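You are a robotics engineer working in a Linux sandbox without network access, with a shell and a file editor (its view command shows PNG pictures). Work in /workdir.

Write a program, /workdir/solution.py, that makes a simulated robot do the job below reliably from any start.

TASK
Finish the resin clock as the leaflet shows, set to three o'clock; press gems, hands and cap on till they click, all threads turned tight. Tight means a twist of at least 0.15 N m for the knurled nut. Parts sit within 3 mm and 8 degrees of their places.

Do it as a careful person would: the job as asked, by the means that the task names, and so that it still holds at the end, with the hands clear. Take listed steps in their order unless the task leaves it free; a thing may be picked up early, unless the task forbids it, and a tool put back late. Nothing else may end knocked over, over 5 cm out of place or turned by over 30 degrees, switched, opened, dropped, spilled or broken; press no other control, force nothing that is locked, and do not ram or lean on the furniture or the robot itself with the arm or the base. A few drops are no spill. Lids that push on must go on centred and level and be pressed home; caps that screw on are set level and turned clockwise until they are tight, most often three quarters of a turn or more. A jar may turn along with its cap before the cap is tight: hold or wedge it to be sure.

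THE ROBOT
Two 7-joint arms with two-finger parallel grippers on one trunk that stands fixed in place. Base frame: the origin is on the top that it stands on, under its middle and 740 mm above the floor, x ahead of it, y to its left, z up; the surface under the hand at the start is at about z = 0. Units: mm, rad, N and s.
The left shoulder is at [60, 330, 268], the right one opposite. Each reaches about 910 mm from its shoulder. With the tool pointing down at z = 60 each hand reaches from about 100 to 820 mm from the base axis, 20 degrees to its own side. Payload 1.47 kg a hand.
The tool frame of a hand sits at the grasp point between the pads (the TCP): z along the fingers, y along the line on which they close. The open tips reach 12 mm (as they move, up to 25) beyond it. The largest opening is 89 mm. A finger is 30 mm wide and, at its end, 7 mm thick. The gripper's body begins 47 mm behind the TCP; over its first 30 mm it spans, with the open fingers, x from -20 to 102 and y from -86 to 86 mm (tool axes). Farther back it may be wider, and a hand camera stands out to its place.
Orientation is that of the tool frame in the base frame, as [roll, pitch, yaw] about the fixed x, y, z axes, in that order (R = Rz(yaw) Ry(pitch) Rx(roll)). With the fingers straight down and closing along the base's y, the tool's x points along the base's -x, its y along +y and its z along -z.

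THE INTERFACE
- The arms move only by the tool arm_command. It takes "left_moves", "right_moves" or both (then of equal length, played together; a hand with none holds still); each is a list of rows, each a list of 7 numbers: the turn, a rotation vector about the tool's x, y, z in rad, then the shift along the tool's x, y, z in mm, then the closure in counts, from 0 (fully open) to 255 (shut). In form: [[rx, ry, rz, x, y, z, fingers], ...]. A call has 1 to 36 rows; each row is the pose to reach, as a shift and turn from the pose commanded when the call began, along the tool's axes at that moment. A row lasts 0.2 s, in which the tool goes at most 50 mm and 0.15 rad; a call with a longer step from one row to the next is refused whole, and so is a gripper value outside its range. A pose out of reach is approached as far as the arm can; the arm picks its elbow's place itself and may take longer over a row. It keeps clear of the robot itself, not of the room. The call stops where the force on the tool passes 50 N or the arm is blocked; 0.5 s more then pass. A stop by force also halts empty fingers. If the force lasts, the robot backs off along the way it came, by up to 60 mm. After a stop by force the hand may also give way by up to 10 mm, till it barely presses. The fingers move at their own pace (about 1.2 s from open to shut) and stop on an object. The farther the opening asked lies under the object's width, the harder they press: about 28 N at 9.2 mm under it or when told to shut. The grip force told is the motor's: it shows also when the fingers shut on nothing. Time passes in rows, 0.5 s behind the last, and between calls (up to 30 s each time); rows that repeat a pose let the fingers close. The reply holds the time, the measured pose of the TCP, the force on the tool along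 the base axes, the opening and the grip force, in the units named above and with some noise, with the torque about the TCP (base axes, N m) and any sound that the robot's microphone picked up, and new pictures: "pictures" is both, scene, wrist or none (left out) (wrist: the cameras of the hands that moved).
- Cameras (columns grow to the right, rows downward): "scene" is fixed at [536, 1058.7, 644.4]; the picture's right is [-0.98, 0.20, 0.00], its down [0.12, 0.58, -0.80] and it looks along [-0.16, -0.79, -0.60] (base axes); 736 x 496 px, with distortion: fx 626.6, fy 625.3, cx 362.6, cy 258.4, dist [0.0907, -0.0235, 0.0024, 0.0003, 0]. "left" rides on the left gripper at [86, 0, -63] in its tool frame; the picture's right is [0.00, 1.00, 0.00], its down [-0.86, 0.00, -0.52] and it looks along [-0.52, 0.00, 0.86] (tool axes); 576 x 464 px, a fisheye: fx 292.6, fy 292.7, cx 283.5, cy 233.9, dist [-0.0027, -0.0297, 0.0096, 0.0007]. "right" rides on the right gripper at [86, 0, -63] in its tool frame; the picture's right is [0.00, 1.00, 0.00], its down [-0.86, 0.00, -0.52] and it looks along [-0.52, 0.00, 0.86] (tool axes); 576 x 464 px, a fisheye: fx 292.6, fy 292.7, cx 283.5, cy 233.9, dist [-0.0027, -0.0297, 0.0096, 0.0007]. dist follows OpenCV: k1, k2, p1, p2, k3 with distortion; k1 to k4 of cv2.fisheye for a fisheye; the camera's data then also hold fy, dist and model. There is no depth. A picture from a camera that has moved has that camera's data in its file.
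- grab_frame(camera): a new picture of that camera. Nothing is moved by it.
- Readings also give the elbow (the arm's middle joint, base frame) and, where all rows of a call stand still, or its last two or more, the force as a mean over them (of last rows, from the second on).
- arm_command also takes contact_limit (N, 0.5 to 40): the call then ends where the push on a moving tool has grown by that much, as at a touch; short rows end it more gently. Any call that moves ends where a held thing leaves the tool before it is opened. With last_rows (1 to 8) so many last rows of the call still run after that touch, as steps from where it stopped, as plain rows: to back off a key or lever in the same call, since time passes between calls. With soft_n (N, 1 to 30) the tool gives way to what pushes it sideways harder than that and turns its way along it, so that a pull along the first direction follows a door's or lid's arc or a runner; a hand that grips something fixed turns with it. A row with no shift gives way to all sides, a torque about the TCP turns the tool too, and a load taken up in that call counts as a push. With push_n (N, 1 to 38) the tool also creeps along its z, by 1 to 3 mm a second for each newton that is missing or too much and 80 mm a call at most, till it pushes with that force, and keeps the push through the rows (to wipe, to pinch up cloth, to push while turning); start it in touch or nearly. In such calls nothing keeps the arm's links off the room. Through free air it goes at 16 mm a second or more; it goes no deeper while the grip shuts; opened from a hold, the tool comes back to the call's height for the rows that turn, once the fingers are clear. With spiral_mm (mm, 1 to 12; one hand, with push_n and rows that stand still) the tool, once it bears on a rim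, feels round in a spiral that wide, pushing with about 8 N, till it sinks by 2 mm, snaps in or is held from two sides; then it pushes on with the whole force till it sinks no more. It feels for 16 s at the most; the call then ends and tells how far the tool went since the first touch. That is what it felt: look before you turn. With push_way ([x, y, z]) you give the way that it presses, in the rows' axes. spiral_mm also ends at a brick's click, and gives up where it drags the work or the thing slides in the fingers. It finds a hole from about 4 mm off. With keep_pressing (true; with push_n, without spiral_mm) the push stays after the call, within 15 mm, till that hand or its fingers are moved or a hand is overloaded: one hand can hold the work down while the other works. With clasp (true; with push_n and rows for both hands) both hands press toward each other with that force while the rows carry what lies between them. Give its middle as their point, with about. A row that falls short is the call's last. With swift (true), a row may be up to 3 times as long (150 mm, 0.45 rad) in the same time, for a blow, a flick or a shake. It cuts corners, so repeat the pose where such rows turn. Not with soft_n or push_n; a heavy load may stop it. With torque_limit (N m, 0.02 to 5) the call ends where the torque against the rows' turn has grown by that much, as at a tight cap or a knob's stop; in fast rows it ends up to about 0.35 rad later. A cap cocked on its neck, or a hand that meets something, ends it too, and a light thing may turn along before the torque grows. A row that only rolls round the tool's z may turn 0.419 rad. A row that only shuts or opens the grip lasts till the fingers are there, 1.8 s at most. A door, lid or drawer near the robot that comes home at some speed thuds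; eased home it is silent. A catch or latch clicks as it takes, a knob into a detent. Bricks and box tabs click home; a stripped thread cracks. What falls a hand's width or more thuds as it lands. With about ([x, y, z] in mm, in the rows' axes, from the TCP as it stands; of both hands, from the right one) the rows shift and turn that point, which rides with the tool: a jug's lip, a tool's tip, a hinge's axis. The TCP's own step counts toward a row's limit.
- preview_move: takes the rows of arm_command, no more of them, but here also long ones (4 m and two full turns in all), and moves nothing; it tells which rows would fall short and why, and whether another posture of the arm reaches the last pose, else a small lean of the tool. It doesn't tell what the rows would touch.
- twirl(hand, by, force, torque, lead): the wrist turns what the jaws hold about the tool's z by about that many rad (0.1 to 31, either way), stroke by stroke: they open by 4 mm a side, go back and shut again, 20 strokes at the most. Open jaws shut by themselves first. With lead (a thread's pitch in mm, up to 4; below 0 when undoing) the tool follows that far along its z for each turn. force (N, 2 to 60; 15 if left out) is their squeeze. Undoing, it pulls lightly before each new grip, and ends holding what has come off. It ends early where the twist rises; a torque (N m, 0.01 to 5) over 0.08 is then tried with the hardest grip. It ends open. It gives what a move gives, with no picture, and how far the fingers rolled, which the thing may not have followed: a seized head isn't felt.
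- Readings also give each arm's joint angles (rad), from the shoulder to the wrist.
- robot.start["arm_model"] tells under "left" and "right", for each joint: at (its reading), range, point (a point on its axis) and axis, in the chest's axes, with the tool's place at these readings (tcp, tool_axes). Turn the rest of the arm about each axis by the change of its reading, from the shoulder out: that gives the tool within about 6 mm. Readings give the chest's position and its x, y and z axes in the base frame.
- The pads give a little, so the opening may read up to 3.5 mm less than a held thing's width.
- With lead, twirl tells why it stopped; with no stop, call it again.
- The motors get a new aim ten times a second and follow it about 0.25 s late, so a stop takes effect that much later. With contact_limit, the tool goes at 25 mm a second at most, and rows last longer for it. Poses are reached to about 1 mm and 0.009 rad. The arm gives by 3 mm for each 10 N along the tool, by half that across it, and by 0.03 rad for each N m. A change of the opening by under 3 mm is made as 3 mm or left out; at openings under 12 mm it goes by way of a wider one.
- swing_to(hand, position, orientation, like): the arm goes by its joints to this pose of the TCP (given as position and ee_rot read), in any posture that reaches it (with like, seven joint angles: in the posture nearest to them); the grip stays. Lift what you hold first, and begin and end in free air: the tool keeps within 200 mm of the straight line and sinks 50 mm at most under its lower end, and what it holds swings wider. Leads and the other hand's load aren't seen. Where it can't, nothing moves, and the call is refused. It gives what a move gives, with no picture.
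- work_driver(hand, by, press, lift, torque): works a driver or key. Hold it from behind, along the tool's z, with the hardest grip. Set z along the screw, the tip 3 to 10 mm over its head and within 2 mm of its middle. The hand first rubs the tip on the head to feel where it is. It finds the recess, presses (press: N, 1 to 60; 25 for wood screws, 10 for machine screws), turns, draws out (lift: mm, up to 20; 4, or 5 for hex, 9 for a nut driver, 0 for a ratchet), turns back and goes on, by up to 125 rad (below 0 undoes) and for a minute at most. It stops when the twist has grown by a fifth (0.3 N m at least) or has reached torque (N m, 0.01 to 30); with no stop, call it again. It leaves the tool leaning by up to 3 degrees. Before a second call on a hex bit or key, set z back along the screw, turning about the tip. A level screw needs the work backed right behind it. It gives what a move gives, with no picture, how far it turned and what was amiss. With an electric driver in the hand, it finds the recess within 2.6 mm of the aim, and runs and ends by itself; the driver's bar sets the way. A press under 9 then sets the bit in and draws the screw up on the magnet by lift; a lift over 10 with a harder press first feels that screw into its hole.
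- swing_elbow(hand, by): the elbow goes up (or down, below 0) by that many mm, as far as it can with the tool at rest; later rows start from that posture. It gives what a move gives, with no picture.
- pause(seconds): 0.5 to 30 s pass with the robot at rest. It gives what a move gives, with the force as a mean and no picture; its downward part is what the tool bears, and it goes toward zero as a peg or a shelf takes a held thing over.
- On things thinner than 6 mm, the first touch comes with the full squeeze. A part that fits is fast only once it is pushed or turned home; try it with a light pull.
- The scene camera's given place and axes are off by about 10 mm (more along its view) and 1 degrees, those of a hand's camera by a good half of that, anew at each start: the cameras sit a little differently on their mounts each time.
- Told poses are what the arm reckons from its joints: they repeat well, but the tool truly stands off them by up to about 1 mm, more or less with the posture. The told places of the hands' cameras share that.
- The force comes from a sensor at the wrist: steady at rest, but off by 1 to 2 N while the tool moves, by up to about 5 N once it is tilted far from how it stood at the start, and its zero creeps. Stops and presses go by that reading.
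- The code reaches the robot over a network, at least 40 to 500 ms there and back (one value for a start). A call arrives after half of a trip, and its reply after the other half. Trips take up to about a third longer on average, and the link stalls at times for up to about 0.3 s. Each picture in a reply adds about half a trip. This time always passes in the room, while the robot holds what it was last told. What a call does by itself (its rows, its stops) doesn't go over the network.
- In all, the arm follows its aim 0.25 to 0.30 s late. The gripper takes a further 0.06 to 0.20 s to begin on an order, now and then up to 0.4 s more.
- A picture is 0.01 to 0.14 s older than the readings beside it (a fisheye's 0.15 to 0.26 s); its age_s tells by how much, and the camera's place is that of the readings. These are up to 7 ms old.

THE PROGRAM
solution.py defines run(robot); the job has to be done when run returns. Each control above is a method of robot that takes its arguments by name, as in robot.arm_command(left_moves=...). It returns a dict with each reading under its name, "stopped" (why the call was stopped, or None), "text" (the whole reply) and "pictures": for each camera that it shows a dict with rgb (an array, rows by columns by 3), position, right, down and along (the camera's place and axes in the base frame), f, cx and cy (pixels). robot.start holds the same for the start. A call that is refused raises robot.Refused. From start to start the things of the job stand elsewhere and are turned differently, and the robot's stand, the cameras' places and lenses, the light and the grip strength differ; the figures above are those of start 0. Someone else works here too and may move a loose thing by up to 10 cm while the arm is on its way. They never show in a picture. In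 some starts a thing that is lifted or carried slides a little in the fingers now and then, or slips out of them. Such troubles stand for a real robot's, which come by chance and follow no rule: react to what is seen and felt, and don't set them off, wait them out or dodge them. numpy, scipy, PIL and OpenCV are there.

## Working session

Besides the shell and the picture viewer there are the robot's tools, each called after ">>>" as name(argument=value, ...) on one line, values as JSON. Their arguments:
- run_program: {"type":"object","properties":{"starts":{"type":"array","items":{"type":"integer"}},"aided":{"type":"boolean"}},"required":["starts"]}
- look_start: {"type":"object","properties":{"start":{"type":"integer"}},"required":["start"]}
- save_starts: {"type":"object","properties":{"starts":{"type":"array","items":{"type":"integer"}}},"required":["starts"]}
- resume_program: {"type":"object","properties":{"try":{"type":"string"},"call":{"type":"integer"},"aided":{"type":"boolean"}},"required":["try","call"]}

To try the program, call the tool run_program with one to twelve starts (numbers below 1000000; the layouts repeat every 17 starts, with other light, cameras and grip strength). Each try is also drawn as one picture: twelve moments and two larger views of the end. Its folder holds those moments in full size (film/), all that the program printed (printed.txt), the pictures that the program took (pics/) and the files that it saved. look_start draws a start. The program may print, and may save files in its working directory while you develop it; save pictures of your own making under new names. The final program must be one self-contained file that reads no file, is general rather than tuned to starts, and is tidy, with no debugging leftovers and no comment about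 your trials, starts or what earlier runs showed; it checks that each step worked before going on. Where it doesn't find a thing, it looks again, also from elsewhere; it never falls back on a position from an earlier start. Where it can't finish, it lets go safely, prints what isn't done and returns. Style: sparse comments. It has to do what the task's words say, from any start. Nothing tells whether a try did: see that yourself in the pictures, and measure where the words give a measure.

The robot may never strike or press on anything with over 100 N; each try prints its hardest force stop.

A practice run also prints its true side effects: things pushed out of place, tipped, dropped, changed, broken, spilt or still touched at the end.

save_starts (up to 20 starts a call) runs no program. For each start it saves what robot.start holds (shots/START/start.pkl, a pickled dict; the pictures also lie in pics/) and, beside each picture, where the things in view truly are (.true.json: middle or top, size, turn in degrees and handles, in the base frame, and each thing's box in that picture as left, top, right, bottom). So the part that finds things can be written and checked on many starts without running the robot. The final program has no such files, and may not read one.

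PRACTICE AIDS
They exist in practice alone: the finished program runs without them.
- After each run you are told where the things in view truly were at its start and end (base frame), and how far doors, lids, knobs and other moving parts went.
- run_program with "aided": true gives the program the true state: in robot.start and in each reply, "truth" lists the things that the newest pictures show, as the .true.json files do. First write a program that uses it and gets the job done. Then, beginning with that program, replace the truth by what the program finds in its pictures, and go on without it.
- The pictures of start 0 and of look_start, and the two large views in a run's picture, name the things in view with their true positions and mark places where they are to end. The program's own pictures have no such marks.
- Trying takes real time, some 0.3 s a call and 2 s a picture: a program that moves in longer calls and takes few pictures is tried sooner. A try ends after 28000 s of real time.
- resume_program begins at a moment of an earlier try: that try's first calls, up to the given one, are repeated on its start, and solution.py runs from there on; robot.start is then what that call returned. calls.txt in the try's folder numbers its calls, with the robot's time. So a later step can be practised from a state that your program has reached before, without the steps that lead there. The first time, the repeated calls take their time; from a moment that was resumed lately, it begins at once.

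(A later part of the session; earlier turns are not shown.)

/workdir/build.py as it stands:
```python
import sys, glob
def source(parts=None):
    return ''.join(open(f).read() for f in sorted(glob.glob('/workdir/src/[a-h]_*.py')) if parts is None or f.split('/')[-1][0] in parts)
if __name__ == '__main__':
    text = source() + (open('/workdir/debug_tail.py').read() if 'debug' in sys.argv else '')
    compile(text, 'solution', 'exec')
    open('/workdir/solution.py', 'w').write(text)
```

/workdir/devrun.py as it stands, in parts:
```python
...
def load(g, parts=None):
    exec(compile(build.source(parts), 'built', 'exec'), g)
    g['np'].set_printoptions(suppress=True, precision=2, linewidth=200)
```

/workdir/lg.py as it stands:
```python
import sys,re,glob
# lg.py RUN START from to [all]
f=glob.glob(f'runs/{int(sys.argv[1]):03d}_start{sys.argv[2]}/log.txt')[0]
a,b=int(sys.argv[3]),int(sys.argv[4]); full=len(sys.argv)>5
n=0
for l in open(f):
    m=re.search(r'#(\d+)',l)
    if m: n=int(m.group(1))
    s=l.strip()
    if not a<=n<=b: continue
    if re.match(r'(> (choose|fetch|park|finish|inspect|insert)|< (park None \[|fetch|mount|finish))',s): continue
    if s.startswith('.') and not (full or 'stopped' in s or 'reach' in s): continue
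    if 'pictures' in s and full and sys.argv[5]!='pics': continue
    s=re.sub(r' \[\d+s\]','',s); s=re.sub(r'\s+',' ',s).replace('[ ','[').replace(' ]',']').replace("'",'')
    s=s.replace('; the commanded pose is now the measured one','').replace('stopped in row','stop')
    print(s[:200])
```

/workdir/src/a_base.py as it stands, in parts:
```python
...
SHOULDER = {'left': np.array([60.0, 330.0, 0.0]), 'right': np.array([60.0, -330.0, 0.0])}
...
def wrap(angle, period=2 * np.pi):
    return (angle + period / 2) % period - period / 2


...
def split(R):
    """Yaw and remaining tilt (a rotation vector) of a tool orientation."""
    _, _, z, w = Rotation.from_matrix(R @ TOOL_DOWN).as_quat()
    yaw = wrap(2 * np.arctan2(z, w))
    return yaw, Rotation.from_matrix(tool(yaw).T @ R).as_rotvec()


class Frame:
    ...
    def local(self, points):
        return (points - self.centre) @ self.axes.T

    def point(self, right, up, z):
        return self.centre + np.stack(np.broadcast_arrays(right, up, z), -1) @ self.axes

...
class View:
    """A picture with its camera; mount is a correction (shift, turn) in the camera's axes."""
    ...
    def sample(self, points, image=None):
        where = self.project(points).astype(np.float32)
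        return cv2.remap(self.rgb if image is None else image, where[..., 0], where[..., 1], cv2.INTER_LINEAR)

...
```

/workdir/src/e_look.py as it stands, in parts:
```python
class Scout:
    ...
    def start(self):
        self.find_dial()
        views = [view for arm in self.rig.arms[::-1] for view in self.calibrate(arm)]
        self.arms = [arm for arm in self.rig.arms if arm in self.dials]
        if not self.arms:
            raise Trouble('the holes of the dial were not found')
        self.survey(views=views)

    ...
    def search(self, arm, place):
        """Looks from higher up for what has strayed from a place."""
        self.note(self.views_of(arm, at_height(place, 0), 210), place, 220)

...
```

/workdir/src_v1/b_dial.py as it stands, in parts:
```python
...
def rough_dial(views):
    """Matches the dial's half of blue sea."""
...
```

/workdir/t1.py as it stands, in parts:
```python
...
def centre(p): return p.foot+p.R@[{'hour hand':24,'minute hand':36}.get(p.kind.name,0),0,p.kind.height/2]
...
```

```bash
cd /workdir && python3 lg.py 27 1 0 330 | cut -c1-170 | head -150
```

```text
> calibrate #2 l
> straighten #2 r
< straighten None
> straighten #5 l
< straighten None
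< calibrate 
> calibrate #16 r
> straighten #16 l
< straighten None
> straighten #19 r
< straighten None
< calibrate 
> survey #30
> straighten #30 r
< straighten None
! no reach [170.6 120.4 230.] 7: the arm would meet the other arm; short by 14.0 mm and 0.0 rad; no clear posture reaches the last pose fro
< survey None
<rosette [426.6 -506.8 4.] yaw 28 tilt 0 fl 0 m 0.86 s 1278 mg inf>
<hour hand [369.5 -442.9 4.5] yaw 2 tilt 0 fl 0 m 0.81 s 609 mg 598>
<nut [226.6 -502.6 4.5] yaw 0 tilt 0 fl 0 m 0.80 s 472 mg 1057>
<red gem [474.9 24.1 12.5] yaw 0 tilt 0 fl 0 m 0.93 s 408 mg inf>
<red gem [457.4 -25.1 12.5] yaw 0 tilt 0 fl 0 m 0.91 s 402 mg inf>
<minute hand [165.3 -636.6 4.5] yaw 337 tilt 0 fl 0 m 0.70 s 509 mg 461>
<orange gem [98.9 -200.4 12.5] yaw 0 tilt 0 fl 0 m 0.91 s 392 mg inf>
<green gem [471.8 145.7 12.5] yaw 0 tilt 0 fl 0 m 0.90 s 366 mg inf>
<purple gem [479.6 76. 12.5] yaw 0 tilt 0 fl 0 m 0.83 s 363 mg inf>
<orange gem [66.4 -163.4 12.5] yaw 0 tilt 0 fl 0 m 0.85 s 334 mg inf>
<purple gem [423.5 108.8 12.5] yaw 0 tilt 0 fl 0 m 0.82 s 334 mg inf>
<black gem [103.1 -105. 12.5] yaw 0 tilt 0 fl 0 m 0.87 s 301 mg 1021>
<black gem [105.5 24.8 12.5] yaw 0 tilt 0 fl 0 m 0.87 s 300 mg 664>
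<green gem [304.2 -79.7 12.5] yaw 0 tilt 0 fl 0 m 0.83 s 309 mg inf>
<black gem [284.2 222.5 12.5] yaw 0 tilt 0 fl 0 m 0.84 s 261 mg 912>
<black gem [244.7 109.6 18.5] yaw 0 tilt 0 fl 6 m 0.77 s 220 mg 288>
<cap [147.8 -494.4 6.] yaw 0 tilt 0 fl 0 m 0.62 s 183 mg 768>
> straighten #59 r
< straighten None
> examine #61 r <black gem [103.1 -105. 12.5] yaw 0 tilt 0 fl 0 m 0.87 s 301 mg 1021>
< examine <black gem [102.8 -105.7 12.5] yaw 0 tilt 0 fl 0 m 0.93 s 378 mg 115>
truth [(black gem, [103.0, -105.0, 11.0], -104.0, 0)]
< choose <grip black gem yaw 0 lean 0.00 swing 0.00 depth 2.0 tip [102.8 -105.7 10.5] open 34>
> take #63 r <grip black gem yaw 0 lean 0.00 swing 0.00 depth 2.0 tip [102.8 -105.7 10.5] open 34>
< take True
> mount #71 r black gem at 12
> find_hole #71 r 12
< find_hole [405. -219.8 32.]
! held [(black gem, array([-0.1, 0. , 2.2]), 91.0, 0)]
< insert True
< inspect <black gem [405.6 -220.1 36.5] yaw 360 tilt 0 fl 24 m 0.92 s 252 mg 0>
truth [(black gem, [406.0, -220.0, 35.0], 91.0, 0)]
> straighten #83 r
< straighten None
> examine #86 r <black gem [105.5 24.8 12.5] yaw 0 tilt 0 fl 0 m 0.87 s 300 mg 664>
< examine <black gem [105.5 25.1 12.5] yaw 0 tilt 0 fl 0 m 0.88 s 326 mg 136>
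truth [(black gem, [106.0, 24.0, 11.0], -121.0, 0)]
< choose <grip black gem yaw 225 lean -0.40 swing 0.00 depth 2.0 tip [105. 24.6 10.7] open 34>
> take #89 r <grip black gem yaw 225 lean -0.40 swing 0.00 depth 2.0 tip [105. 24.6 10.7] open 34>
< take True
> mount #98 r black gem at 3
> find_hole #98 r 3
< find_hole [310.4 -314.7 32.]
! held [(black gem, array([0.7, -0.3, 2.9]), -169.0, 0)]
< insert True
< inspect <black gem [309.8 -314. 36.5] yaw 270 tilt 0 fl 24 m 0.85 s 242 mg 0>
truth [(black gem, [310.0, -314.0, 36.0], -170.0, 0)]
> press #110 r black gem at 3 [310.3 -314.2 40.1]
< press True
< inspect <black gem [311.7 -314.1 36.5] yaw 270 tilt 0 fl 24 m 0.85 s 241 mg 0>
truth [(black gem, [310.0, -315.0, 35.0], -170.0, 0)]
> straighten #120 r
< straighten None
> examine #122 r <black gem [284.2 222.5 12.5] yaw 0 tilt 0 fl 0 m 0.84 s 261 mg 912>
! no reach [267.7 215.9 65.] 16: the arm would meet the other arm; short by 3.0 mm and 0.244 rad; another posture of the arm reaches the l
! no reach [267.7 228.4 65.] 15: the arm would meet the other arm; short by 1.0 mm and 0.07 rad; no clear posture reaches the last pose fr
< examine <black gem [283.1 222.1 12.5] yaw 0 tilt 0 fl 0 m 0.91 s 344 mg 141>
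truth [(black gem, [283.0, 222.0, 11.0], 31.0, 0)]
< choose <grip black gem yaw 0 lean 0.00 swing 0.00 depth 2.0 tip [283.1 222.1 10.5] open 34>
> take #127 r <grip black gem yaw 0 lean 0.00 swing 0.00 depth 2.0 tip [283.1 222.1 10.5] open 34>
< take True
> mount #133 r black gem at 6
> set_down #133 r
< set_down None
> straighten #139 r
< straighten None
> examine #141 r <black gem [244.7 109.6 18.5] yaw 0 tilt 0 fl 6 m 0.77 s 220 mg 288>
< examine <black gem [243.7 109.4 18.5] yaw 0 tilt 0 fl 6 m 0.88 s 340 mg 66>
truth [(black gem, [244.0, 109.0, 17.0], -90.0, 0)]
< choose <grip black gem yaw 135 lean 0.00 swing 0.00 depth 2.0 tip [243.7 109.4 16.5] open 34>
> take #143 r <grip black gem yaw 135 lean 0.00 swing 0.00 depth 2.0 tip [243.7 109.4 16.5] open 34>
< take True
> mount #151 r black gem at 6
> set_down #151 r
< set_down None
> straighten #159 r
< straighten None
> examine #163 r <black gem [57.8 10.1 12.5] yaw 0 tilt 0 fl 0 m 0.51 s 245 mg 180>
< examine None
> search #165 r [57.8 10.1 12.5]
< search None
> straighten #169 r
< straighten None
> examine #172 r <black gem [380.3 -709.7 12.5] yaw 150 tilt 0 fl 0 m 0.00 s 0 mg 0>
< examine <black gem [381.1 -709.3 12.5] yaw 0 tilt 0 fl 0 m 0.92 s 368 mg 59>
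truth [(black gem, [381.0, -709.0, 11.0], -179.0, 0)]
< choose <grip black gem yaw 75 lean 0.00 swing 0.00 depth 2.0 tip [381.1 -709.3 10.5] open 34>
> take #174 r <grip black gem yaw 75 lean 0.00 swing 0.00 depth 2.0 tip [381.1 -709.3 10.5] open 34>
< take True
> mount #180 r black gem at 6
> set_down #180 r
< set_down None
> straighten #185 r
< straighten None
> examine #190 r <black gem [380.3 -709.7 12.5] yaw 75 tilt 0 fl 0 m 0.00 s 0 mg 0>
< examine <black gem [380.3 -709.4 12.5] yaw 0 tilt 0 fl 0 m 0.91 s 383 mg 55>
truth [(black gem, [380.0, -709.0, 11.0], -104.0, 0)]
< choose <grip black gem yaw 90 lean 0.00 swing 0.00 depth 2.0 tip [380.3 -709.4 10.5] open 34>
> take #192 r <grip black gem yaw 90 lean 0.00 swing 0.00 depth 2.0 tip [380.3 -709.4 10.5] open 34>
< take True
> mount #198 r black gem at 6
> set_down #198 r
< set_down None
> straighten #204 r
< straighten None
> examine #206 r <black gem [380.3 -709.7 12.5] yaw 180 tilt 0 fl 0 m 0.00 s 0 mg 0>
< examine <black gem [379.5 -709. 12.5] yaw 0 tilt 0 fl 0 m 0.93 s 404 mg 43>
truth [(black gem, [379.0, -709.0, 11.0], 76.0, 0)]
< choose <grip black gem yaw 165 lean 0.00 swing 0.00 depth 2.0 tip [379.5 -709. 10.5] open 34>
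> take #208 r <grip black gem yaw 165 lean 0.00 swing 0.00 depth 2.0 tip [379.5 -709. 10.5] open 34>
< take True
> mount #214 r black gem at 6
> set_down #214 r
< set_down None
> straighten #219 r
< straighten None
> examine #221 r <black gem [380.3 -709.7 12.5] yaw 15 tilt 0 fl 0 m 0.00 s 0 mg 0>
< examine <black gem [380.5 -710.4 12.5] yaw 0 tilt 0 fl 0 m 0.92 s 396 mg 47>
truth [(black gem, [381.0, -710.0, 11.0], 91.0, 0)]
< choose <grip black gem yaw 270 lean 0.00 swing 0.00 depth 2.0 tip [380.5 -710.4 10.5] open 34>
> take #223 r <grip black gem yaw 270 lean 0.00 swing 0.00 depth 2.0 tip [380.5 -710.4 10.5] open 34>
< take True
> mount #229 r black gem at 6
> set_down #229 r
< set_down None
> straighten #235 r
< straighten None
> examine #237 r <black gem [-4.7 -744.7 12.5] yaw 15 tilt 0 fl 0 m 0.00 s 0 mg 0>
< examine <black gem [-5. -743.7 12.5] yaw 0 tilt 0 fl 0 m 0.89 s 386 mg 49>
truth [(black gem, [-4.0, -744.0, 11.0], -75.0, 0)]
< choose <grip black gem yaw 150 lean 0.00 swing 0.00 depth 2.0 tip [-5. -743.7 10.5] open 34>
> take #239 r <grip black gem yaw 150 lean 0.00 swing 0.00 depth 2.0 tip [-5. -743.7 10.5] open 34>
< take True
```

```bash
cd /workdir && grep -n "stopped" runs/027_start13/log.txt | cut -c1-300; cat runs/027_start13/printed.txt | tail -5
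```

```text
383:    . #211 511 l  {'push_n': 10, 'spiral_mm': 4} [483.9 257.   35.1] F [-0.7  0.4  1.4] g 22.0 the left tool went since the first touch: [-2.5, 0.2, -6.4] stopped in row 3 (left hand): it sank and bears again, or is held from two sides; the commanded pose is now the measured one
622:    . #334 792 r   [ -10.7 -597.   286.7] F [0.3 1.  0.4] g 88.7 stopped in row 19 (right hand): the force on the tool passed its limit at 64 N (the readings are from after the stop); the commanded pose is now the m
623:    . #335 794 r   [ -42.7 -572.1  286.4] F [-0.7  1.8  2.4] g 88.7 stopped in row 5 (right hand): the force on the tool passed its limit at 80 N (the readings are from after the stop); the commanded pose is now the me
666:    . #360 851 l  {'push_n': 10, 'spiral_mm': 4} [324.6 166.4  35. ] F [-0.1 -0.2  1.4] g 18.0 q [-2.1  0.3  2.5  3.  -0.6  0.3  0.4] the left tool went since the first touch: [-1.6, 1.3, -5.4] stopped in row 3 (left hand): it sank and bears again, or is held from two sides; the commanded pose i
733:    . #397 934 l  {'push_n': 10, 'spiral_mm': 4} [324.7 215.6  34.9] F [0.  0.  0.8] g 18.0 q [ 1.3 -0.4 -1.   2.9 -0.7  0.6 -0.2] the left tool went since the first touch: [-1.6, 1.3, -6.3] heard: snap stopped in row 3 (left hand): it sank and bears again, or is held from two sides; the command
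1109:      . #601 1500 l twirl {'by': 6.283185307179586, 'torque': 0.25, 'lead': 0.75} [418.  190.6  41.5] F [-0.5 -0.2 -0.1] g 34.4 fingers rolled: 5.794 stopped: the twist at the wrist rose to the torque asked for
1190:    . #645 1610 l  {'push_n': 10, 'spiral_mm': 4} [417.5 191.   54.3] F [-1.  -0.3  1.6] g 16.0 q [ 1.9 -1.1 -1.5  2.5 -1.2  1.2 -1.1] the left tool went since the first touch: [-1.0, 0.5, -6.8] stopped in row 3 (left hand): it sank and bears again, or is held from two sides; the commanded pose
1254:    . #681 1681 l  {'push_n': 10, 'spiral_mm': 4} [416.6 191.3  64.6] F [-0.8  0.7  1.5] g 16.0 the left tool went since the first touch: [-2.1, 1.3, -13.8] stopped in row 3 (left hand): it sank and bears again, or is held from two sides; the commanded pose is now the measured one
events unwind press+ set_down set_down press+ press+ set_down set_down set_down press+ unwind press+ press+ press+ press+ set_down press+ unwind press+ set_down press+ calls 743 1818s
```

```bash
cd /workdir && python3 lg.py 27 13 318 345 all | cut -c1-230; python3 lg.py 27 1 0 30 all | cut -c1-200 | head -50
```

```text
. #318 748 l [430.4 617.3 65.1] F [-0.3 -0.1 0.6] g 88.4
> examine #319 l <orange gem [417.9 610.4 9.] yaw 180 tilt 90 fl 0 m 0.00 s 0 mg 0>
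. #320 753 l [418.2 627.1 61.4] F [-0.7 0.2 0.4] g 88.4
< examine <orange gem [420.4 614.6 9.] yaw 175 tilt 90 fl 0 m 0.86 s 445 mg 76>
truth [(orange gem, [422.0, 614.0, 9.0], 89.0, 90)]
< choose <grip orange gem yaw 355 lean -0.52 swing 1.57 depth -0.8 tip [418.3 614.7 8.7] open 30>
> take #321 l <grip orange gem yaw 355 lean -0.52 swing 1.57 depth -0.8 tip [418.3 614.7 8.7] open 30>
. #322 759 l [391. 616.9 56.4] F [-0.9 0. 0.4] g 30.1 q [-0.3 0.1 -0.5 2.5 1.2 0.5 1.2]
. #324 763 l {contact_limit: 8} [410.7 615.9 21.9] F [-0.8 -0.3 0.3] g 30.1 q [-0.3 0.2 -0.5 2.5 1.4 0.5 1.1]
. #325 766 l {contact_limit: 5} [418.2 614.4 8.7] F [-0.6 -0.1 0.] g 30.1 q [-0.3 0.3 -0.4 2.4 1.5 0.5 1.]
. #326 767 l [418.2 614.5 8.7] F [-0.6 0.2 0.3] g 17.6 q [-0.3 0.3 -0.4 2.4 1.4 0.5 1.]
. #327 769 l [418.9 614.3 34.4] F [-0.7 0.1 0.1] g 17.6 q [-0.3 0.2 -0.5 2.5 1.3 0.5 1.1]
< take True
> set_down #327 l
. #328 775 l [440. 634.2 110.2] F [-0.7 -0.1 0.2] g 17.6 q [-0.1 0. -0.5 2.4 -0.7 0.5 1.5]
. #329 780 l [452.7 645.2 34.] F [-0.5 -0.2 -0.1] g 17.6
. #330 781 l [452.8 645.7 20.8] F [-0.7 0.1 0.1] g 17.6
. #331 784 l {contact_limit: 2.5} [453.4 645.6 14.3] F [-0.5 0.1 1.1] g 17.6 TOUCH
. #332 786 l [453.4 645.6 14.3] F [-0.8 -0.3 0.3] g 31.7
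. #333 787 l [431. 632.3 29.6] F [-0.4 -0.4 0.3] g 31.7
< set_down None
> straighten #333 r
< straighten None
. #334 792 r [-10.7 -597. 286.7] F [0.3 1. 0.4] g 88.7 stop 19 (right hand): the force on the tool passed its limit at 64 N (the readings are from after the stop); the commanded pose is now the m
. #335 794 r [-42.7 -572.1 286.4] F [-0.7 1.8 2.4] g 88.7 stop 5 (right hand): the force on the tool passed its limit at 80 N (the readings are from after the stop); the commanded pose is now the me
. #336 796 r [13.2 -607.2 290.6] F [2. 6.9 1.3] g 88.7
. #337 798 r swing_elbow {by: 200} [13.7 -607.4 290.4] F [4.1 2.7 0.9] g 88.7
> straighten #337 l
< straighten None
. #338 803 l [223.6 -36.1 239.6] F [-0.4 0.3 0.4] g 88.7 q [-0.2 -0.6 1.1 2.2 0.6 1.4 1.]
. #339 806 l [188.9 -154. 65.4] F [-0.4 0.2 0.2] g 88.7 q [-0.9 -0.6 2. 2. 1. 1.1 0.9]
> examine #340 l <orange gem [172.9 -159.6 12.5] yaw 210 tilt 0 fl 0 m 0.00 s 0 mg 0>
. #341 810 l [184.4 -171.8 65.7] F [-0.6 0.3 0.1] g 88.7 q [-1.5 -0.6 2.6 1.7 0.4 1.3 0.2]
< examine <orange gem [173.3 -159.6 12.5] yaw 0 tilt 0 fl 0 m 0.79 s 373 mg 58>
truth [(orange gem, [173.0, -159.0, 11.0], 131.0, 0)]
! no reach [176.1 -156.8 10.5] 4: the arm would meet the other arm; short by 3.0 mm and 0.105 rad; another posture of the arm reaches the la
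! no reach [173.3 -159.6 10.5] 4: the arm would meet the other arm; short by 5.0 mm and 0.122 rad; another posture of the arm reaches the la
< choose <grip orange gem yaw 330 lean 0.20 swing 0.00 depth 2.0 tip [173. -159.4 10.5] open 30>
> take #342 l <grip orange gem yaw 330 lean 0.20 swing 0.00 depth 2.0 tip [173. -159.4 10.5] open 30>
. #343 818 l [136.2 -93.2 110.9] F [-0.8 0.4 0.5] g 29.5 q [-1.1 0. 2.5 2.3 0. 0.8 -1.4]
. #344 822 l [182.3 -165.1 64.] F [-0.5 0.4 0.] g 29.5 q [-1.4 -0.5 2.6 1.9 0.4 1.1 -2.7]
. #1 1 l [389.9 -37.8 319.7] F [0.1 -0.2 -0.2] g 88.8
. #2 2 r [403.9 -482.9 320.7] F [0. -0.1 0.1] g 88.8
> calibrate #2 l
> straighten #2 r
< straighten None
. #3 8 r [37. -604.9 308.6] F [-0.2 0.2 0.4] g 88.8
. #4 10 r [-120.1 -544.1 291.] F [0.3 0.4 0.3] g 88.8
. #5 12 r swing_elbow {by: 200} [-119.7 -544.3 290.8] F [-0.2 0.1 0.2] g 88.8
> straighten #5 l
< straighten None
. #6 17 l [317.2 -132.5 294.4] F [0. 0.1 -0.1] g 88.8
. #7 21 l [276.4 -186.4 280.3] F [0. 0.1 -0.1] g 88.8
. #9 24 l [269.3 -256.8 139.6] F [-0.1 0.2 -0.3] g 88.8
. #11 29 l [282.8 -116.9 139.5] F [-0.1 0.2 -0.3] g 88.8
. #13 34 l [270.4 -256.7 139.7] F [-0.1 0.3 -0.3] g 88.8
. #15 39 l [281.7 -116.5 140.5] F [-0.1 0.4 -0.2] g 88.8
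< calibrate 
> calibrate #16 r
> straighten #16 l
< straighten None
. #17 46 l [364.4 430.1 288.7] F [0. 0.1 -0.2] g 88.8
. #18 50 l [11.1 605.7 290.3] F [-0.1 0.3 -0.3] g 88.8
. #19 51 l swing_elbow {by: 200} [11.6 605.5 290.2] F [-0.1 0.1 -0.3] g 88.8
> straighten #19 r
< straighten None
. #20 57 r [274.4 -484.3 286.1] F [0. -0.1 -0.3] g 88.8
. #21 60 r [334.9 -209. 280.1] F [0.1 0.3 0.2] g 88.8 q [-0.7 -0.9 0.7 2.3 0.6 1.6 1.7]
. #23 63 r [334.7 -279.6 139.7] F [0. 0.2 -0.1] g 88.8 q [-0.7 -0.9 0.8 2.7 0.7 1.2 1.5]
. #25 68 r [334.6 -139. 139.7] F [-0.2 0.1 0.] g 88.8 q [-0.4 -0.6 0.9 2.6 0.6 1. 0.5]
. #27 73 r [333.9 -278.9 139.9] F [-0.2 0.2 0.1] g 88.8
. #29 78 r [335.1 -139.4 140.3] F [0. 0.3 -0.1] g 88.8
< calibrate 
> survey #30
> straighten #30 r
< straighten None
```

```bash
cd /workdir && ls runs/027_start1 runs/027_start1/film; ls runs/027_start13/film; ls runs/027_start13/pics | head -5; sed -n 1,3p runs/027_start13/calls.txt | cut -c1-200
```

```text
runs/027_start1:
calls.txt
cases.pkl
film
film.png
log.txt
pics
printed.txt
solution.py

runs/027_start1/film:
00_0s.png
01_41s.png
02_80s.png
03_108s.png
04_154s.png
05_251s.png
06_349s.png
07_489s.png
08_676s.png
09_795s.png
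10_933s.png
11_1046s.png
00_0s.png
01_53s.png
02_93s.png
03_162s.png
04_289s.png
05_446s.png
06_617s.png
07_851s.png
08_1053s.png
09_1296s.png
10_1541s.png
11_1810s.png
000_left.json
000_left.png
000_right.json
000_right.png
000_scene.json
1 1.3 s arm_command
2 2.5 s arm_command
3 2.8 s preview_move
```

View /workdir/runs/027_start13/film/07_851s.png

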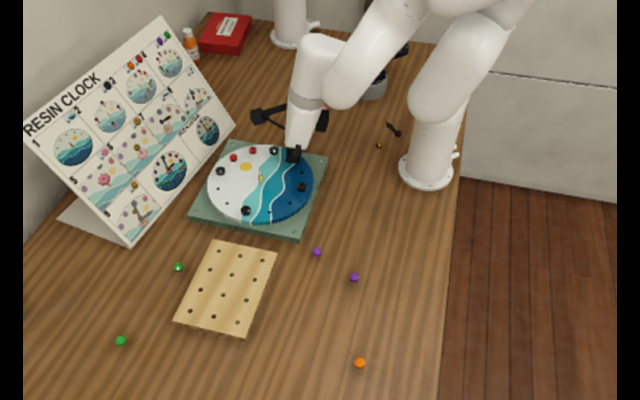

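View /workdir/runs/027_start1/film/06_349s.png

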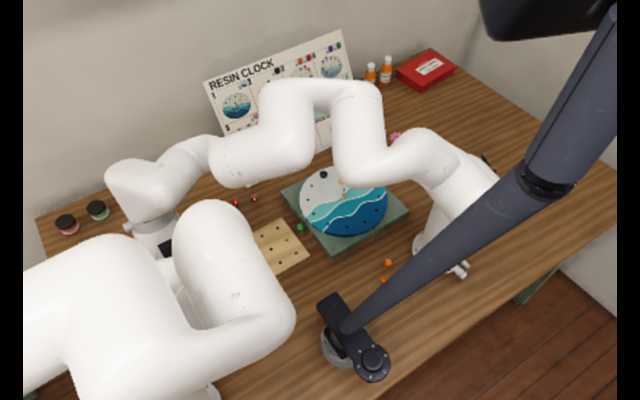

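```bash
cd /workdir && python3 lg.py 27 13 0 333 all | grep -E "^\. #[0-9]+ [0-9]+ r" | cut -c1-200 | tail -12; python3 - <<'E'
import pickle,numpy as np
s=pickle.load(open('shots/13/start.pkl','rb'))
print({k:v for k,v in s.items() if k.startswith(('right_','chest'))})
import json
for t in json.load(open('shots/13/pics/'+sorted(__import__('os').listdir('shots/13/pics'))[-1]))  if 0 else []: print(t)
E
ls shots/13 shots/13/*
```

```text
. #2 2 r [462.9 4.5 319.2] F [0.3 0.5 -0.3] g 88.7
. #7 22 r [357.8 148.4 319.5] F [0.2 -0.1 0.2] g 88.7
. #8 28 r [358.1 147.5 320.2] F [-0.1 0. 0.1] g 88.7
. #9 29 r [369.9 136.5 279.5] F [0.2 0.3 0.1] g 88.7
. #11 32 r [319.4 87.4 139.5] F [-0.1 0.2 0.2] g 88.7
. #13 36 r [419.4 186.3 140.1] F [0.1 0. 0.3] g 88.7
. #15 41 r [320.1 86.3 140.4] F [0.2 0.4 0.] g 88.7
. #17 46 r [419.5 186.5 138.6] F [-0.1 0.4 0.6] g 88.7
. #19 53 r [345.2 -223.4 271.5] F [0. 0.4 0.2] g 88.7
. #20 55 r [336.1 -280.7 290.1] F [0.3 0.4 0.3] g 88.7
. #21 56 r swing_elbow {by: 200} [336.1 -280.8 290.1] F [0.2 0.3 0.3] g 88.7
{'right_position': [462.6, 4.4, 267.9], 'right_ee_rot': [-3.142, 0.0, -3.142], 'right_wrist_force': [0.0, 0.0, 0.0], 'right_wrist_torque': [0.0, 0.0, 0.0], 'right_finger_gap': 88.7, 'right_grip_force': 0.1, 'right_joint angles': [0.543, 0.159, 0.162, 1.733, -0.026, 1.25, -2.429], 'right_elbow': [139.0, -272.0, 549.0], 'chest position': [-0.1, 0.0, 267.9], 'chest axes': [[1.0, 0.0002, 0.0], [-0.0002, 1.0, 0.0], [0.0, 0.0, 1.0]]}
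shots/13/start.pkl

shots/13:
pics
start.pkl

shots/13/pics:
000_left.json
000_left.png
000_left.true.json
000_right.json
000_right.png
000_right.true.json
000_scene.json
000_scene.png
000_scene.true.json
```

```bash
cd /workdir && python3 - <<'E'
import cv2,numpy as np,glob
ims=[cv2.imread(f'runs/027_start13/film/{n}') for n in ('00_0s.png','11_1810s.png')]
s=cv2.imread('shots/13/pics/000_scene.png')
h=400
s=cv2.resize(s,(int(s.shape[1]*h/s.shape[0]),h))
cv2.imwrite('v/a.png',np.hstack([s,ims[1]]))
E
cat shots/13/pics/000_scene.json | tr -d ' \n' | cut -c1-600; echo; python3 -c "
import json
d=json.load(open('/workdir/shots/13/pics/000_scene.true.json'))
print(type(d)); 
for t in (d if isinstance(d,list) else d.get('things',d)): print({k:t[k] for k in t if k in('name','centre','size','yaw')})
"
```

```text
{"position":[681.5,897.9,838.0],"right":[-0.8564,0.5162,0.0],"down":[0.3966,0.6579,-0.6402],"along":[-0.3305,-0.5483,-0.7682],"f":612.6,"cx":362.6,"cy":258.4,"fy":611.4,"dist":[0.0907,-0.0235,0.0024,0.0003,0],"model":"radial","age_s":0.108}

<class 'dict'>
{'name': 'pink rosette', 'centre': [165.0, 12.0, 4.0], 'size': [45.0, 45.0, 8.0], 'yaw': -163.0}
{'name': 'red gem', 'centre': [703.0, 314.0, 11.0], 'size': [18.0, 18.0, 21.0], 'yaw': -98.0}
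{'name': 'red gem', 'centre': [366.0, 368.0, 11.0], 'size': [18.0, 18.0, 21.0], 'yaw': 60.0}
{'name': 'black gem', 'centre': [253.0, 391.0, 11.0], 'size': [22.0, 22.0, 21.0], 'yaw': 102.0}
{'name': 'orange gem', 'centre': [473.0, 421.0, 11.0], 'size': [18.0, 18.0, 21.0], 'yaw': -4.0}
{'name': 'orange gem', 'centre': [620.0, 277.0, 8.0], 'size': [18.0, 18.0, 21.0], 'yaw': 115.0}
{'name': 'black gem', 'centre': [605.0, 228.0, 11.0], 'size': [22.0, 22.0, 21.0], 'yaw': -154.0}
{'name': 'green gem', 'centre': [653.0, 303.0, 11.0], 'size': [18.0, 18.0, 21.0], 'yaw': -4.0}
{'name': 'green gem', 'centre': [791.0, 398.0, 11.0], 'size': [18.0, 18.0, 21.0], 'yaw': -17.0}
{'name': 'black gem', 'centre': [602.0, 549.0, 11.0], 'size': [22.0, 22.0, 21.0], 'yaw': 56.0}
{'name': 'purple gem', 'centre': [401.0, 409.0, 11.0], 'size': [18.0, 18.0, 21.0], 'yaw': 66.0}
{'name': 'purple gem', 'centre': [368.0, 497.0, 11.0], 'size': [18.0, 18.0, 21.0], 'yaw': 45.0}
{'name': 'black gem', 'centre': [337.0, 400.0, 11.0], 'size': [22.0, 22.0, 21.0], 'yaw': 179.0}
{'name': 'knurled nut', 'centre': [265.0, 99.0, 5.0], 'size': [24.0, 24.0, 9.0], 'yaw': -116.0}
{'name': 'hour hand', 'centre': [37.0, 170.0, 5.0], 'size': [64.0, 16.0, 9.0], 'yaw': -92.0}
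{'name': 'minute hand', 'centre': [283.0, 5.0, 5.0], 'size': [16.0, 88.0, 9.0], 'yaw': 21.0}
```

View /workdir/v/a.png

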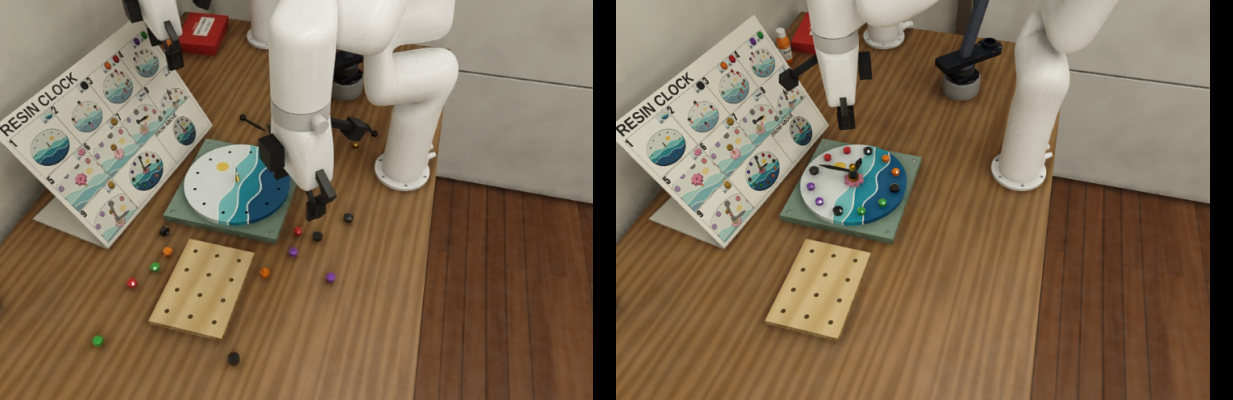

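```bash
cd /workdir && cat devrun.py data.py | head -60; python3 - <<'E'
import pickle
T=pickle.load(open('truth.pkl','rb')); print(type(T), list(T)[:20] if isinstance(T,dict) else len(T))
k=list(T)[0]; print(str(T[k])[:400])
E
ls shots
```

```text
import sys, time, pickle, functools
sys.path.insert(0, '/workdir')
import build
def load(g, parts=None):
    exec(compile(build.source(parts), 'built', 'exec'), g)
    g['np'].set_printoptions(suppress=True, precision=2, linewidth=200)
import glob, pickle, numpy as np, os
def sets(g, pat='runs/02[01]*/data.pkl'):
    View, Frame, plane = g['View'], g['Frame'], g['plane']
    for f in sorted(glob.glob(pat)):
        D=pickle.load(open(f,'rb')); D['name']=f.split('/')[1]
        d=list(D['dials'].values())[0]; dial=Frame(*d[0][:2],d[1])
        side=lambda m:[s for s,mm in D['mounts'].items() if np.allclose(m,mm)][0]
        c=f.replace('data.pkl','recal.pkl')
        if not os.path.exists(c):
            pickle.dump({s:(lambda r:(r[0],r[1].centre,r[1].yaw))(g['calibrate']([View(p) for p,mm in D['survey'] if side(mm)==s],dial)) for s in D['mounts']},open(c,'wb'))
        cal=pickle.load(open(c,'rb')); d=list(cal.values())[0]; D['dial']=dial=Frame(*d[1][:2],d[2]); D['cal']=cal
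        bal={}
        for s,m in D['mounts'].items():
            vs=[View(p,m) for p,mm in D['survey'] if side(mm)==s][:5]
            P=plane(dial.point(-35,60,0),15,3.,32)
            bal[s]=210/np.median(np.vstack([v.sample(P)[v.shows(P)] for v in vs]),0)
        mk=lambda p,m:View(p,cal[side(m)][0],bal[side(m)])
        D['views']=[mk(p,m) for p,m in D['survey']]
        D['near']={}
        for t,p,m,tr in D['close']:
            if 'cap' in t['name'] or any(x['name']==t['name'] and g['apart'](x['centre'],t['centre'])<3 for x in tr):
                D['near'].setdefault((t['name'],tuple(t['centre'])),(t,[]))[1].append(mk(p,m))
        yield D

def runviews(g, run):
    """calibrated views of a run by picture number"""
    import dev
    View=g['View']; files=sorted(glob.glob(f'{run}/pics/*.png')); out={}
    dial=g['rough_dial']([View(dev.pic(f)) for f in files[:3]])
    for side in ('left','right'):
        fs=[f for f in files[3:] if side in f]
        if not fs: continue
        r=g['calibrate']([View(dev.pic(f)) for f in fs[:5]],dial)
        m,d=r; vs=[View(dev.pic(f),m) for f in fs[:5]]
        P=g['plane'](d.point(-35,60,0),15,3.,32); b=210/np.median(np.vstack([v.sample(P)[v.shows(P)] for v in vs]),0)
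        for f in fs: out[int(f.split('/')[-1].split('_')[0])]=(f,m,b)
        if len(fs)>len(files)/2: dial=d
    return dial,(lambda n,gap=89.:View(dev.pic(out[n][0]),out[n][1],out[n][2],gap)),sorted(out)
def desc(x): return f'<{x.kind.name} {x.middle.round(1)} yaw {np.degrees(x.yaw) % 360:.0f} tilt {np.degrees(x.tilt):.0f} fl {x.floor:.0f} m {x.match:.2f} s {x.score:.0f} mg {x.margin:.0f}>'
<class 'dict'> [0, 1, 2, 3, 4, 5, 6, 7, 8, 9, 10, 11, 12, 13, 14, 15, 16]
[{'name': 'pink rosette', 'centre': [119.0, 124.0, 4.0], 'size': [45.0, 45.0, 8.0], 'yaw': 130.0, 'tilt': 0, 'foot_top_z': [0.0, 8.0], 'box': [317, -62, 362, -29]}, {'name': 'red gem', 'centre': [254.0, 310.0, 11.0], 'size': [18.0, 18.0, 21.0], 'yaw': 5.0, 'tilt': 0, 'foot_top_z': [0.0, 21.0], 'box': [460, 58, 479, 76]}, {'name': 'red gem', 'centre': [739.0, 336.0, 11.0], 'size': [18.0, 18.0, 21.0
0
1
10
11
12
13
14
15
16
2
3
4
5
6
7
8
9
```

```bash
cd /workdir && python3 - <<'E'
import cv2,numpy as np,pickle
from devrun import load
load(globals(),'ab')
ims=[]
for s in range(17):
    st=pickle.load(open(f'shots/{s}/start.pkl','rb'))
    d=rough_dial([View(p) for p in st['pictures'].values()])
    print(s,d.centre[:2],round(np.degrees(wrap(d.yaw))),'L',d.local(SHOULDER['left'])[:2].round(),'R',d.local(SHOULDER['right'])[:2].round())
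    im=cv2.resize(cv2.imread(f'shots/{s}/pics/000_scene.png'),(368,248),interpolation=cv2.INTER_AREA)
    cv2.putText(im,str(s),(5,22),0,.8,(0,255,255),2); ims.append(im)
ims+= [ims[0]*0]*3
cv2.imwrite('v/a.png',np.vstack([np.hstack(ims[i:i+5]) for i in range(0,20,5)]))
E
```

```text
0 [410. 190.] -45 L [ 148. -346.] R [615. 120.]
1 [ 290. -220.] -5 L [-528. -277.] R [ 130. -220.]
2 [ 360. -255.] 0 L [-585. -300.] R [  75. -300.]
3 [ 360. -165.] 0 L [-495. -300.] R [ 165. -300.]
4 [ 380. -155.] 45 L [-569.  117.] R [-103. -350.]
5 [ 360. -165.] 0 L [-495. -300.] R [ 165. -300.]
6 [ 345. -175.] -5 L [-478. -328.] R [ 179. -270.]
7 [415. 190.] -45 L [ 152. -350.] R [619. 117.]
8 [ 405. -195.] 45 L [-615.  127.] R [-148. -339.]
9 [ 370. -225.] 45 L [-612.  173.] R [-145. -293.]
10 [ 375. -220.] 45 L [-612.  166.] R [-145. -301.]
11 [ 295. -230.] -5 L [-537. -283.] R [ 120. -225.]
12 [ 365. -220.] 45 L [-605.  173.] R [-138. -293.]
13 [415. 205.] -45 L [ 163. -339.] R [629. 127.]
14 [ 355. -270.] 0 L [-600. -295.] R [  60. -295.]
15 [335. 115.] -40 L [  12. -349.] R [518.  75.]
16 [ 355. -270.] 0 L [-600. -295.] R [  60. -295.]
```

View /workdir/v/a.png

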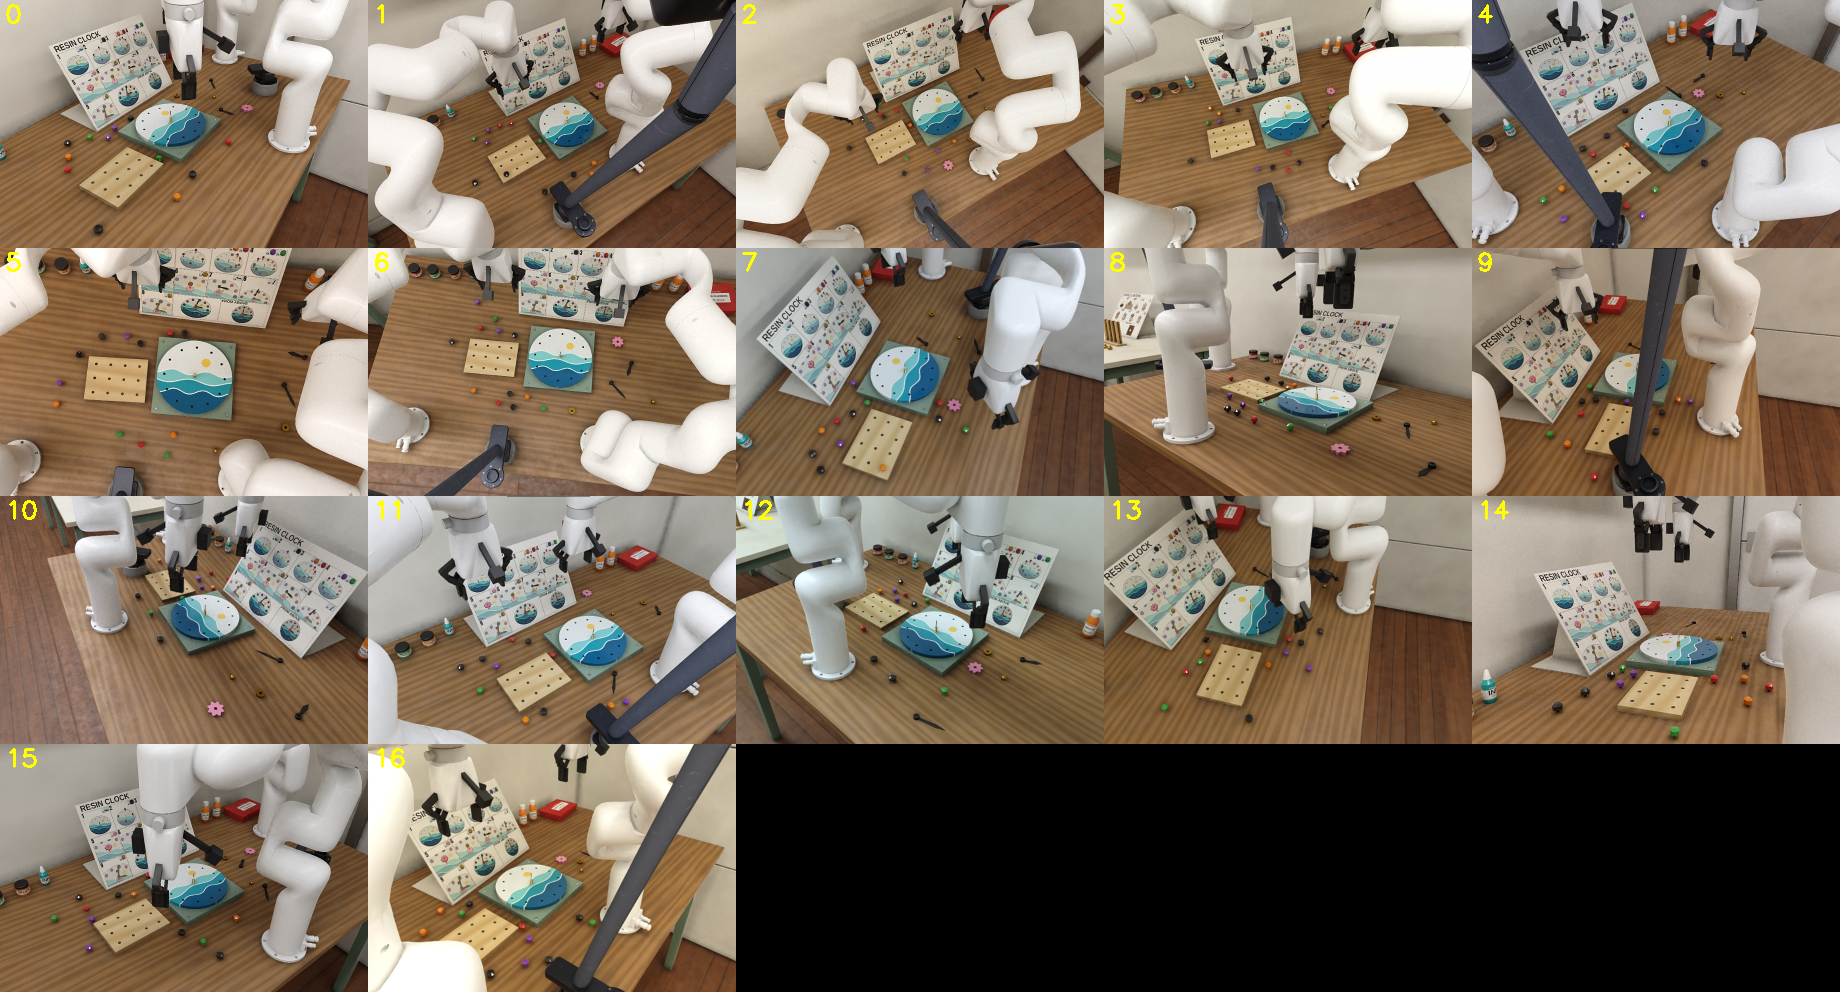

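```bash
cd /workdir && python3 - <<'E'
import cv2,numpy as np,pickle
from devrun import load
load(globals(),'ab')
ims=[]
for s,z in ((13,-740),(9,-740),(16,-740),(13,0),(16,0),(3,0),(12,0),(10,0),(8,0)):
    st=pickle.load(open(f'shots/{s}/start.pkl','rb'))
    d=rough_dial([View(p) for p in st['pictures'].values()])
    v=View(st['pictures']['scene'])
    r,u=np.meshgrid(np.arange(-1500,1500,5.),np.arange(600,-1000,-5.))
    P=d.point(r,u,z); im=v.sample(P)[...,::-1].copy()
    for x in range(-1500,1500,100):
        cv2.line(im,((x+1500)//5,0),((x+1500)//5,320 if x%500==0 else 8),(0,255,255),1)
    cv2.line(im,(0,120),(600,120),(0,255,255),1)
    cv2.putText(im,f'{s} z={z}',(5,310),0,.7,(0,255,255),2); ims.append(im)
cv2.imwrite('v/a.png',np.vstack([np.hstack(ims[i:i+3]) for i in range(0,9,3)]))
E
```

```text
(no output)
```

View /workdir/v/a.png

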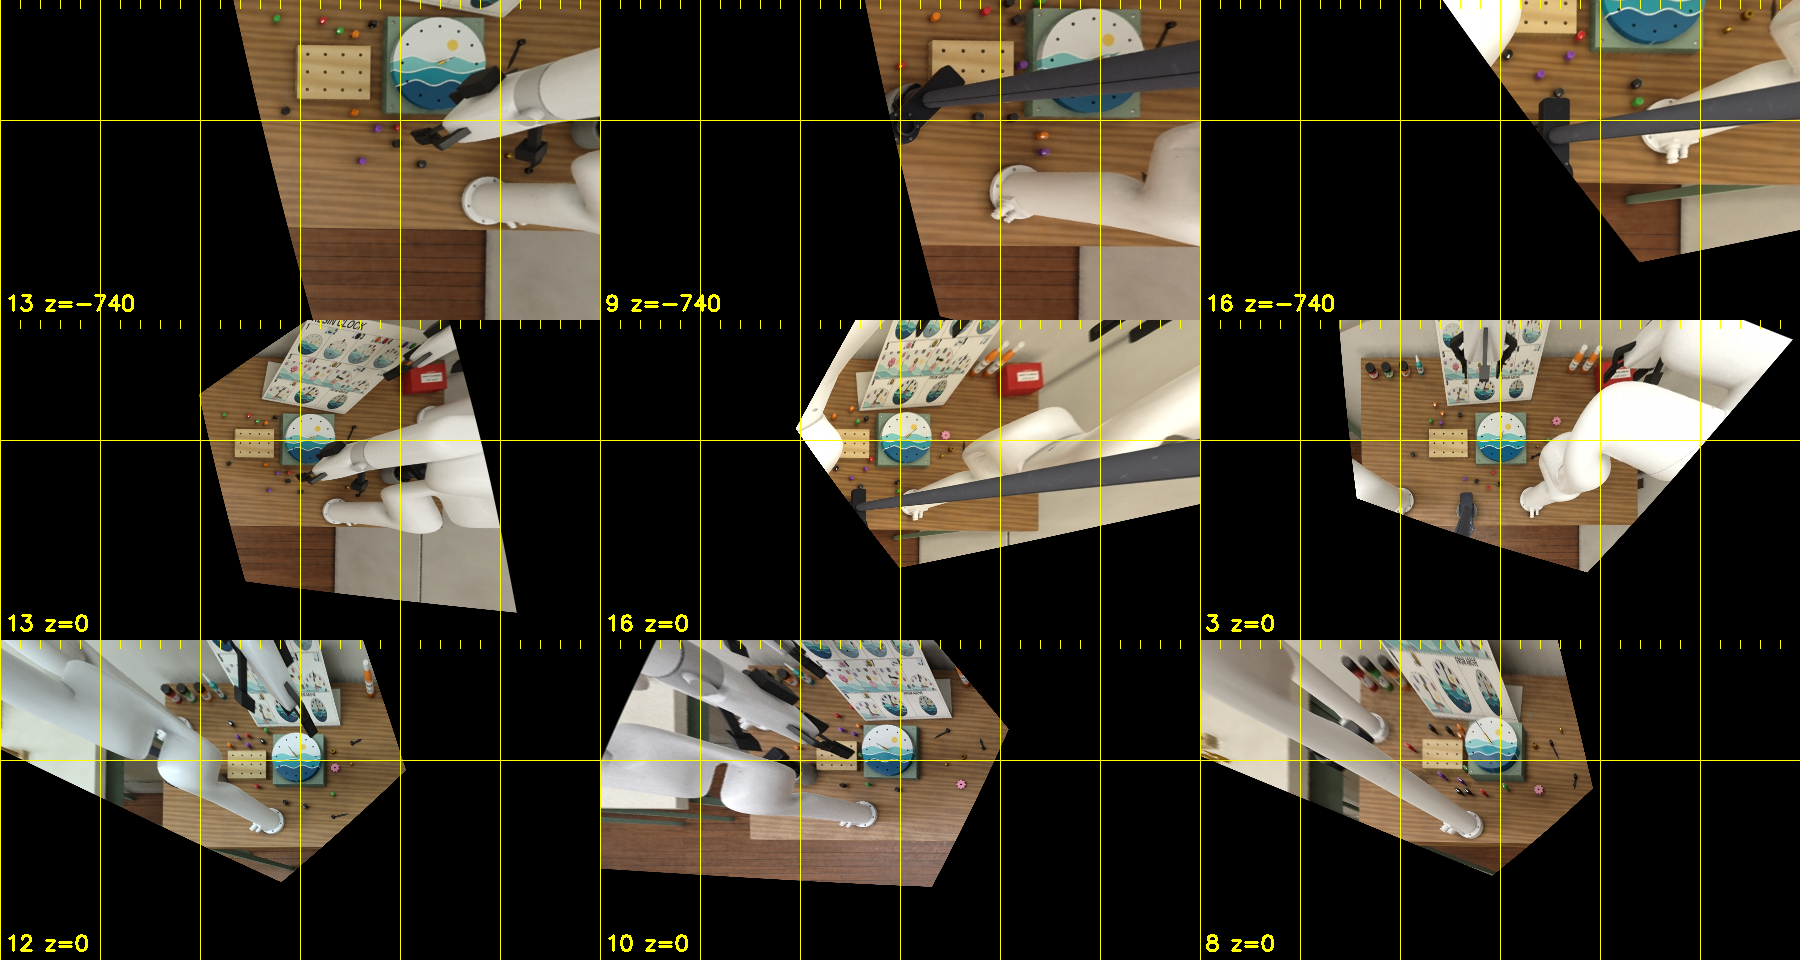

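```bash
cd /workdir && cat > slips.py <<'E'
import glob,re,sys
for f in sorted(sum((glob.glob(f'runs/{int(a):03d}_*/log.txt') for a in sys.argv[1:]),[])):
    L=[l.strip() for l in open(f)]; kind=None; lifts=0; out=[]; held=[]
    for i,l in enumerate(L):
        if l.startswith('> take'): kind=re.search(r'<grip (.*?) yaw',l).group(1); lifts+=1; t0=i
        if l.startswith('> recover'):
            last=[x for x in L[t0:i] if x.startswith('.')]
            z=re.search(r'\[\s*([-\d.]+)\s+([-\d.]+)\s+([-\d.]+)\s*\] F',last[-1]).group(3)
            nxt=next((x for x in L[i:] if x.startswith('truth') and kind.split()[-1] in x),'')
            tl=re.findall(r', (\d+)\)',nxt)
            out.append(f'{kind.split()[-1] if "gem" in kind else kind}@z{float(z):.0f}->{tl[:1]}')
        m=l.startswith('! held') and re.search(r"'(.*?)', array\(\[(.*?)\]\), ([-\d.]+), (\d+)",l)
        if m:
            v=[float(x) for x in m.group(2).split(',')]
            if abs(v[0])>1.6 or abs(v[1])>1.6 or int(m.group(4))>3 or not -1.5<v[2]<4: held.append((m.group(1),v,m.group(4)))
    print(f.split('/')[1],'lifts',lifts,' '.join(out).replace("'",''),held)
E
python3 slips.py 24 25 26 27
```

```text
024_start0 lifts 25  []
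024_start12 lifts 6  []
024_start16 lifts 17  []
024_start6 lifts 24  []
025_start0 lifts 19  []
025_start12 lifts 29 rosette@z110->[180] cap@z110->[] cap@z111->[] []
025_start13 lifts 11  []
025_start2 lifts 9 gem@z35->[90] gem@z109->[90] []
025_start4 lifts 0  []
025_start6 lifts 22  []
027_start1 lifts 15  []
027_start13 lifts 24  [('hour hand', [23.1, -0.2, 0.5], '0'), ('minute hand', [-37.2, -0.7, 0.5], '0')]
027_start3 lifts 17  [('hour hand', [24.5, 0.5, -0.0], '0'), ('minute hand', [34.7, 0.6, 0.3], '1')]
027_start4 lifts 24 cap@z109->[] [('purple gem', [1.9, -0.2, 2.2], '1'), ('green gem', [1.8, -0.1, 1.5], '2'), ('hour hand', [24.4, -0.5, 0.5], '0'), ('minute hand', [36.7, 0.7, -0.3], '1')]
027_start5 lifts 32 gem@z110->[90] gem@z108->[53] gem@z110->[90] [('hour hand', [23.9, 0.6, 0.4], '0'), ('minute hand', [35.7, -0.5, 0.2], '0')]
027_start7 lifts 19 rosette@z63->[0] [('hour hand', [24.2, 0.7, 0.7], '0'), ('minute hand', [35.5, -0.1, -0.6], '0')]
027_start8 lifts 20 rosette@z110->[4] cap@z110->[] [('pink rosette', [-0.9, -0.0, -1.7], '3'), ('hour hand', [24.4, 0.4, 0.6], '0'), ('minute hand', [35.8, -0.3, 0.1], '0')]
027_start9 lifts 17  [('hour hand', [24.7, -0.1, -0.7], '0'), ('minute hand', [34.0, 9.6, 1.2], '0')]
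```

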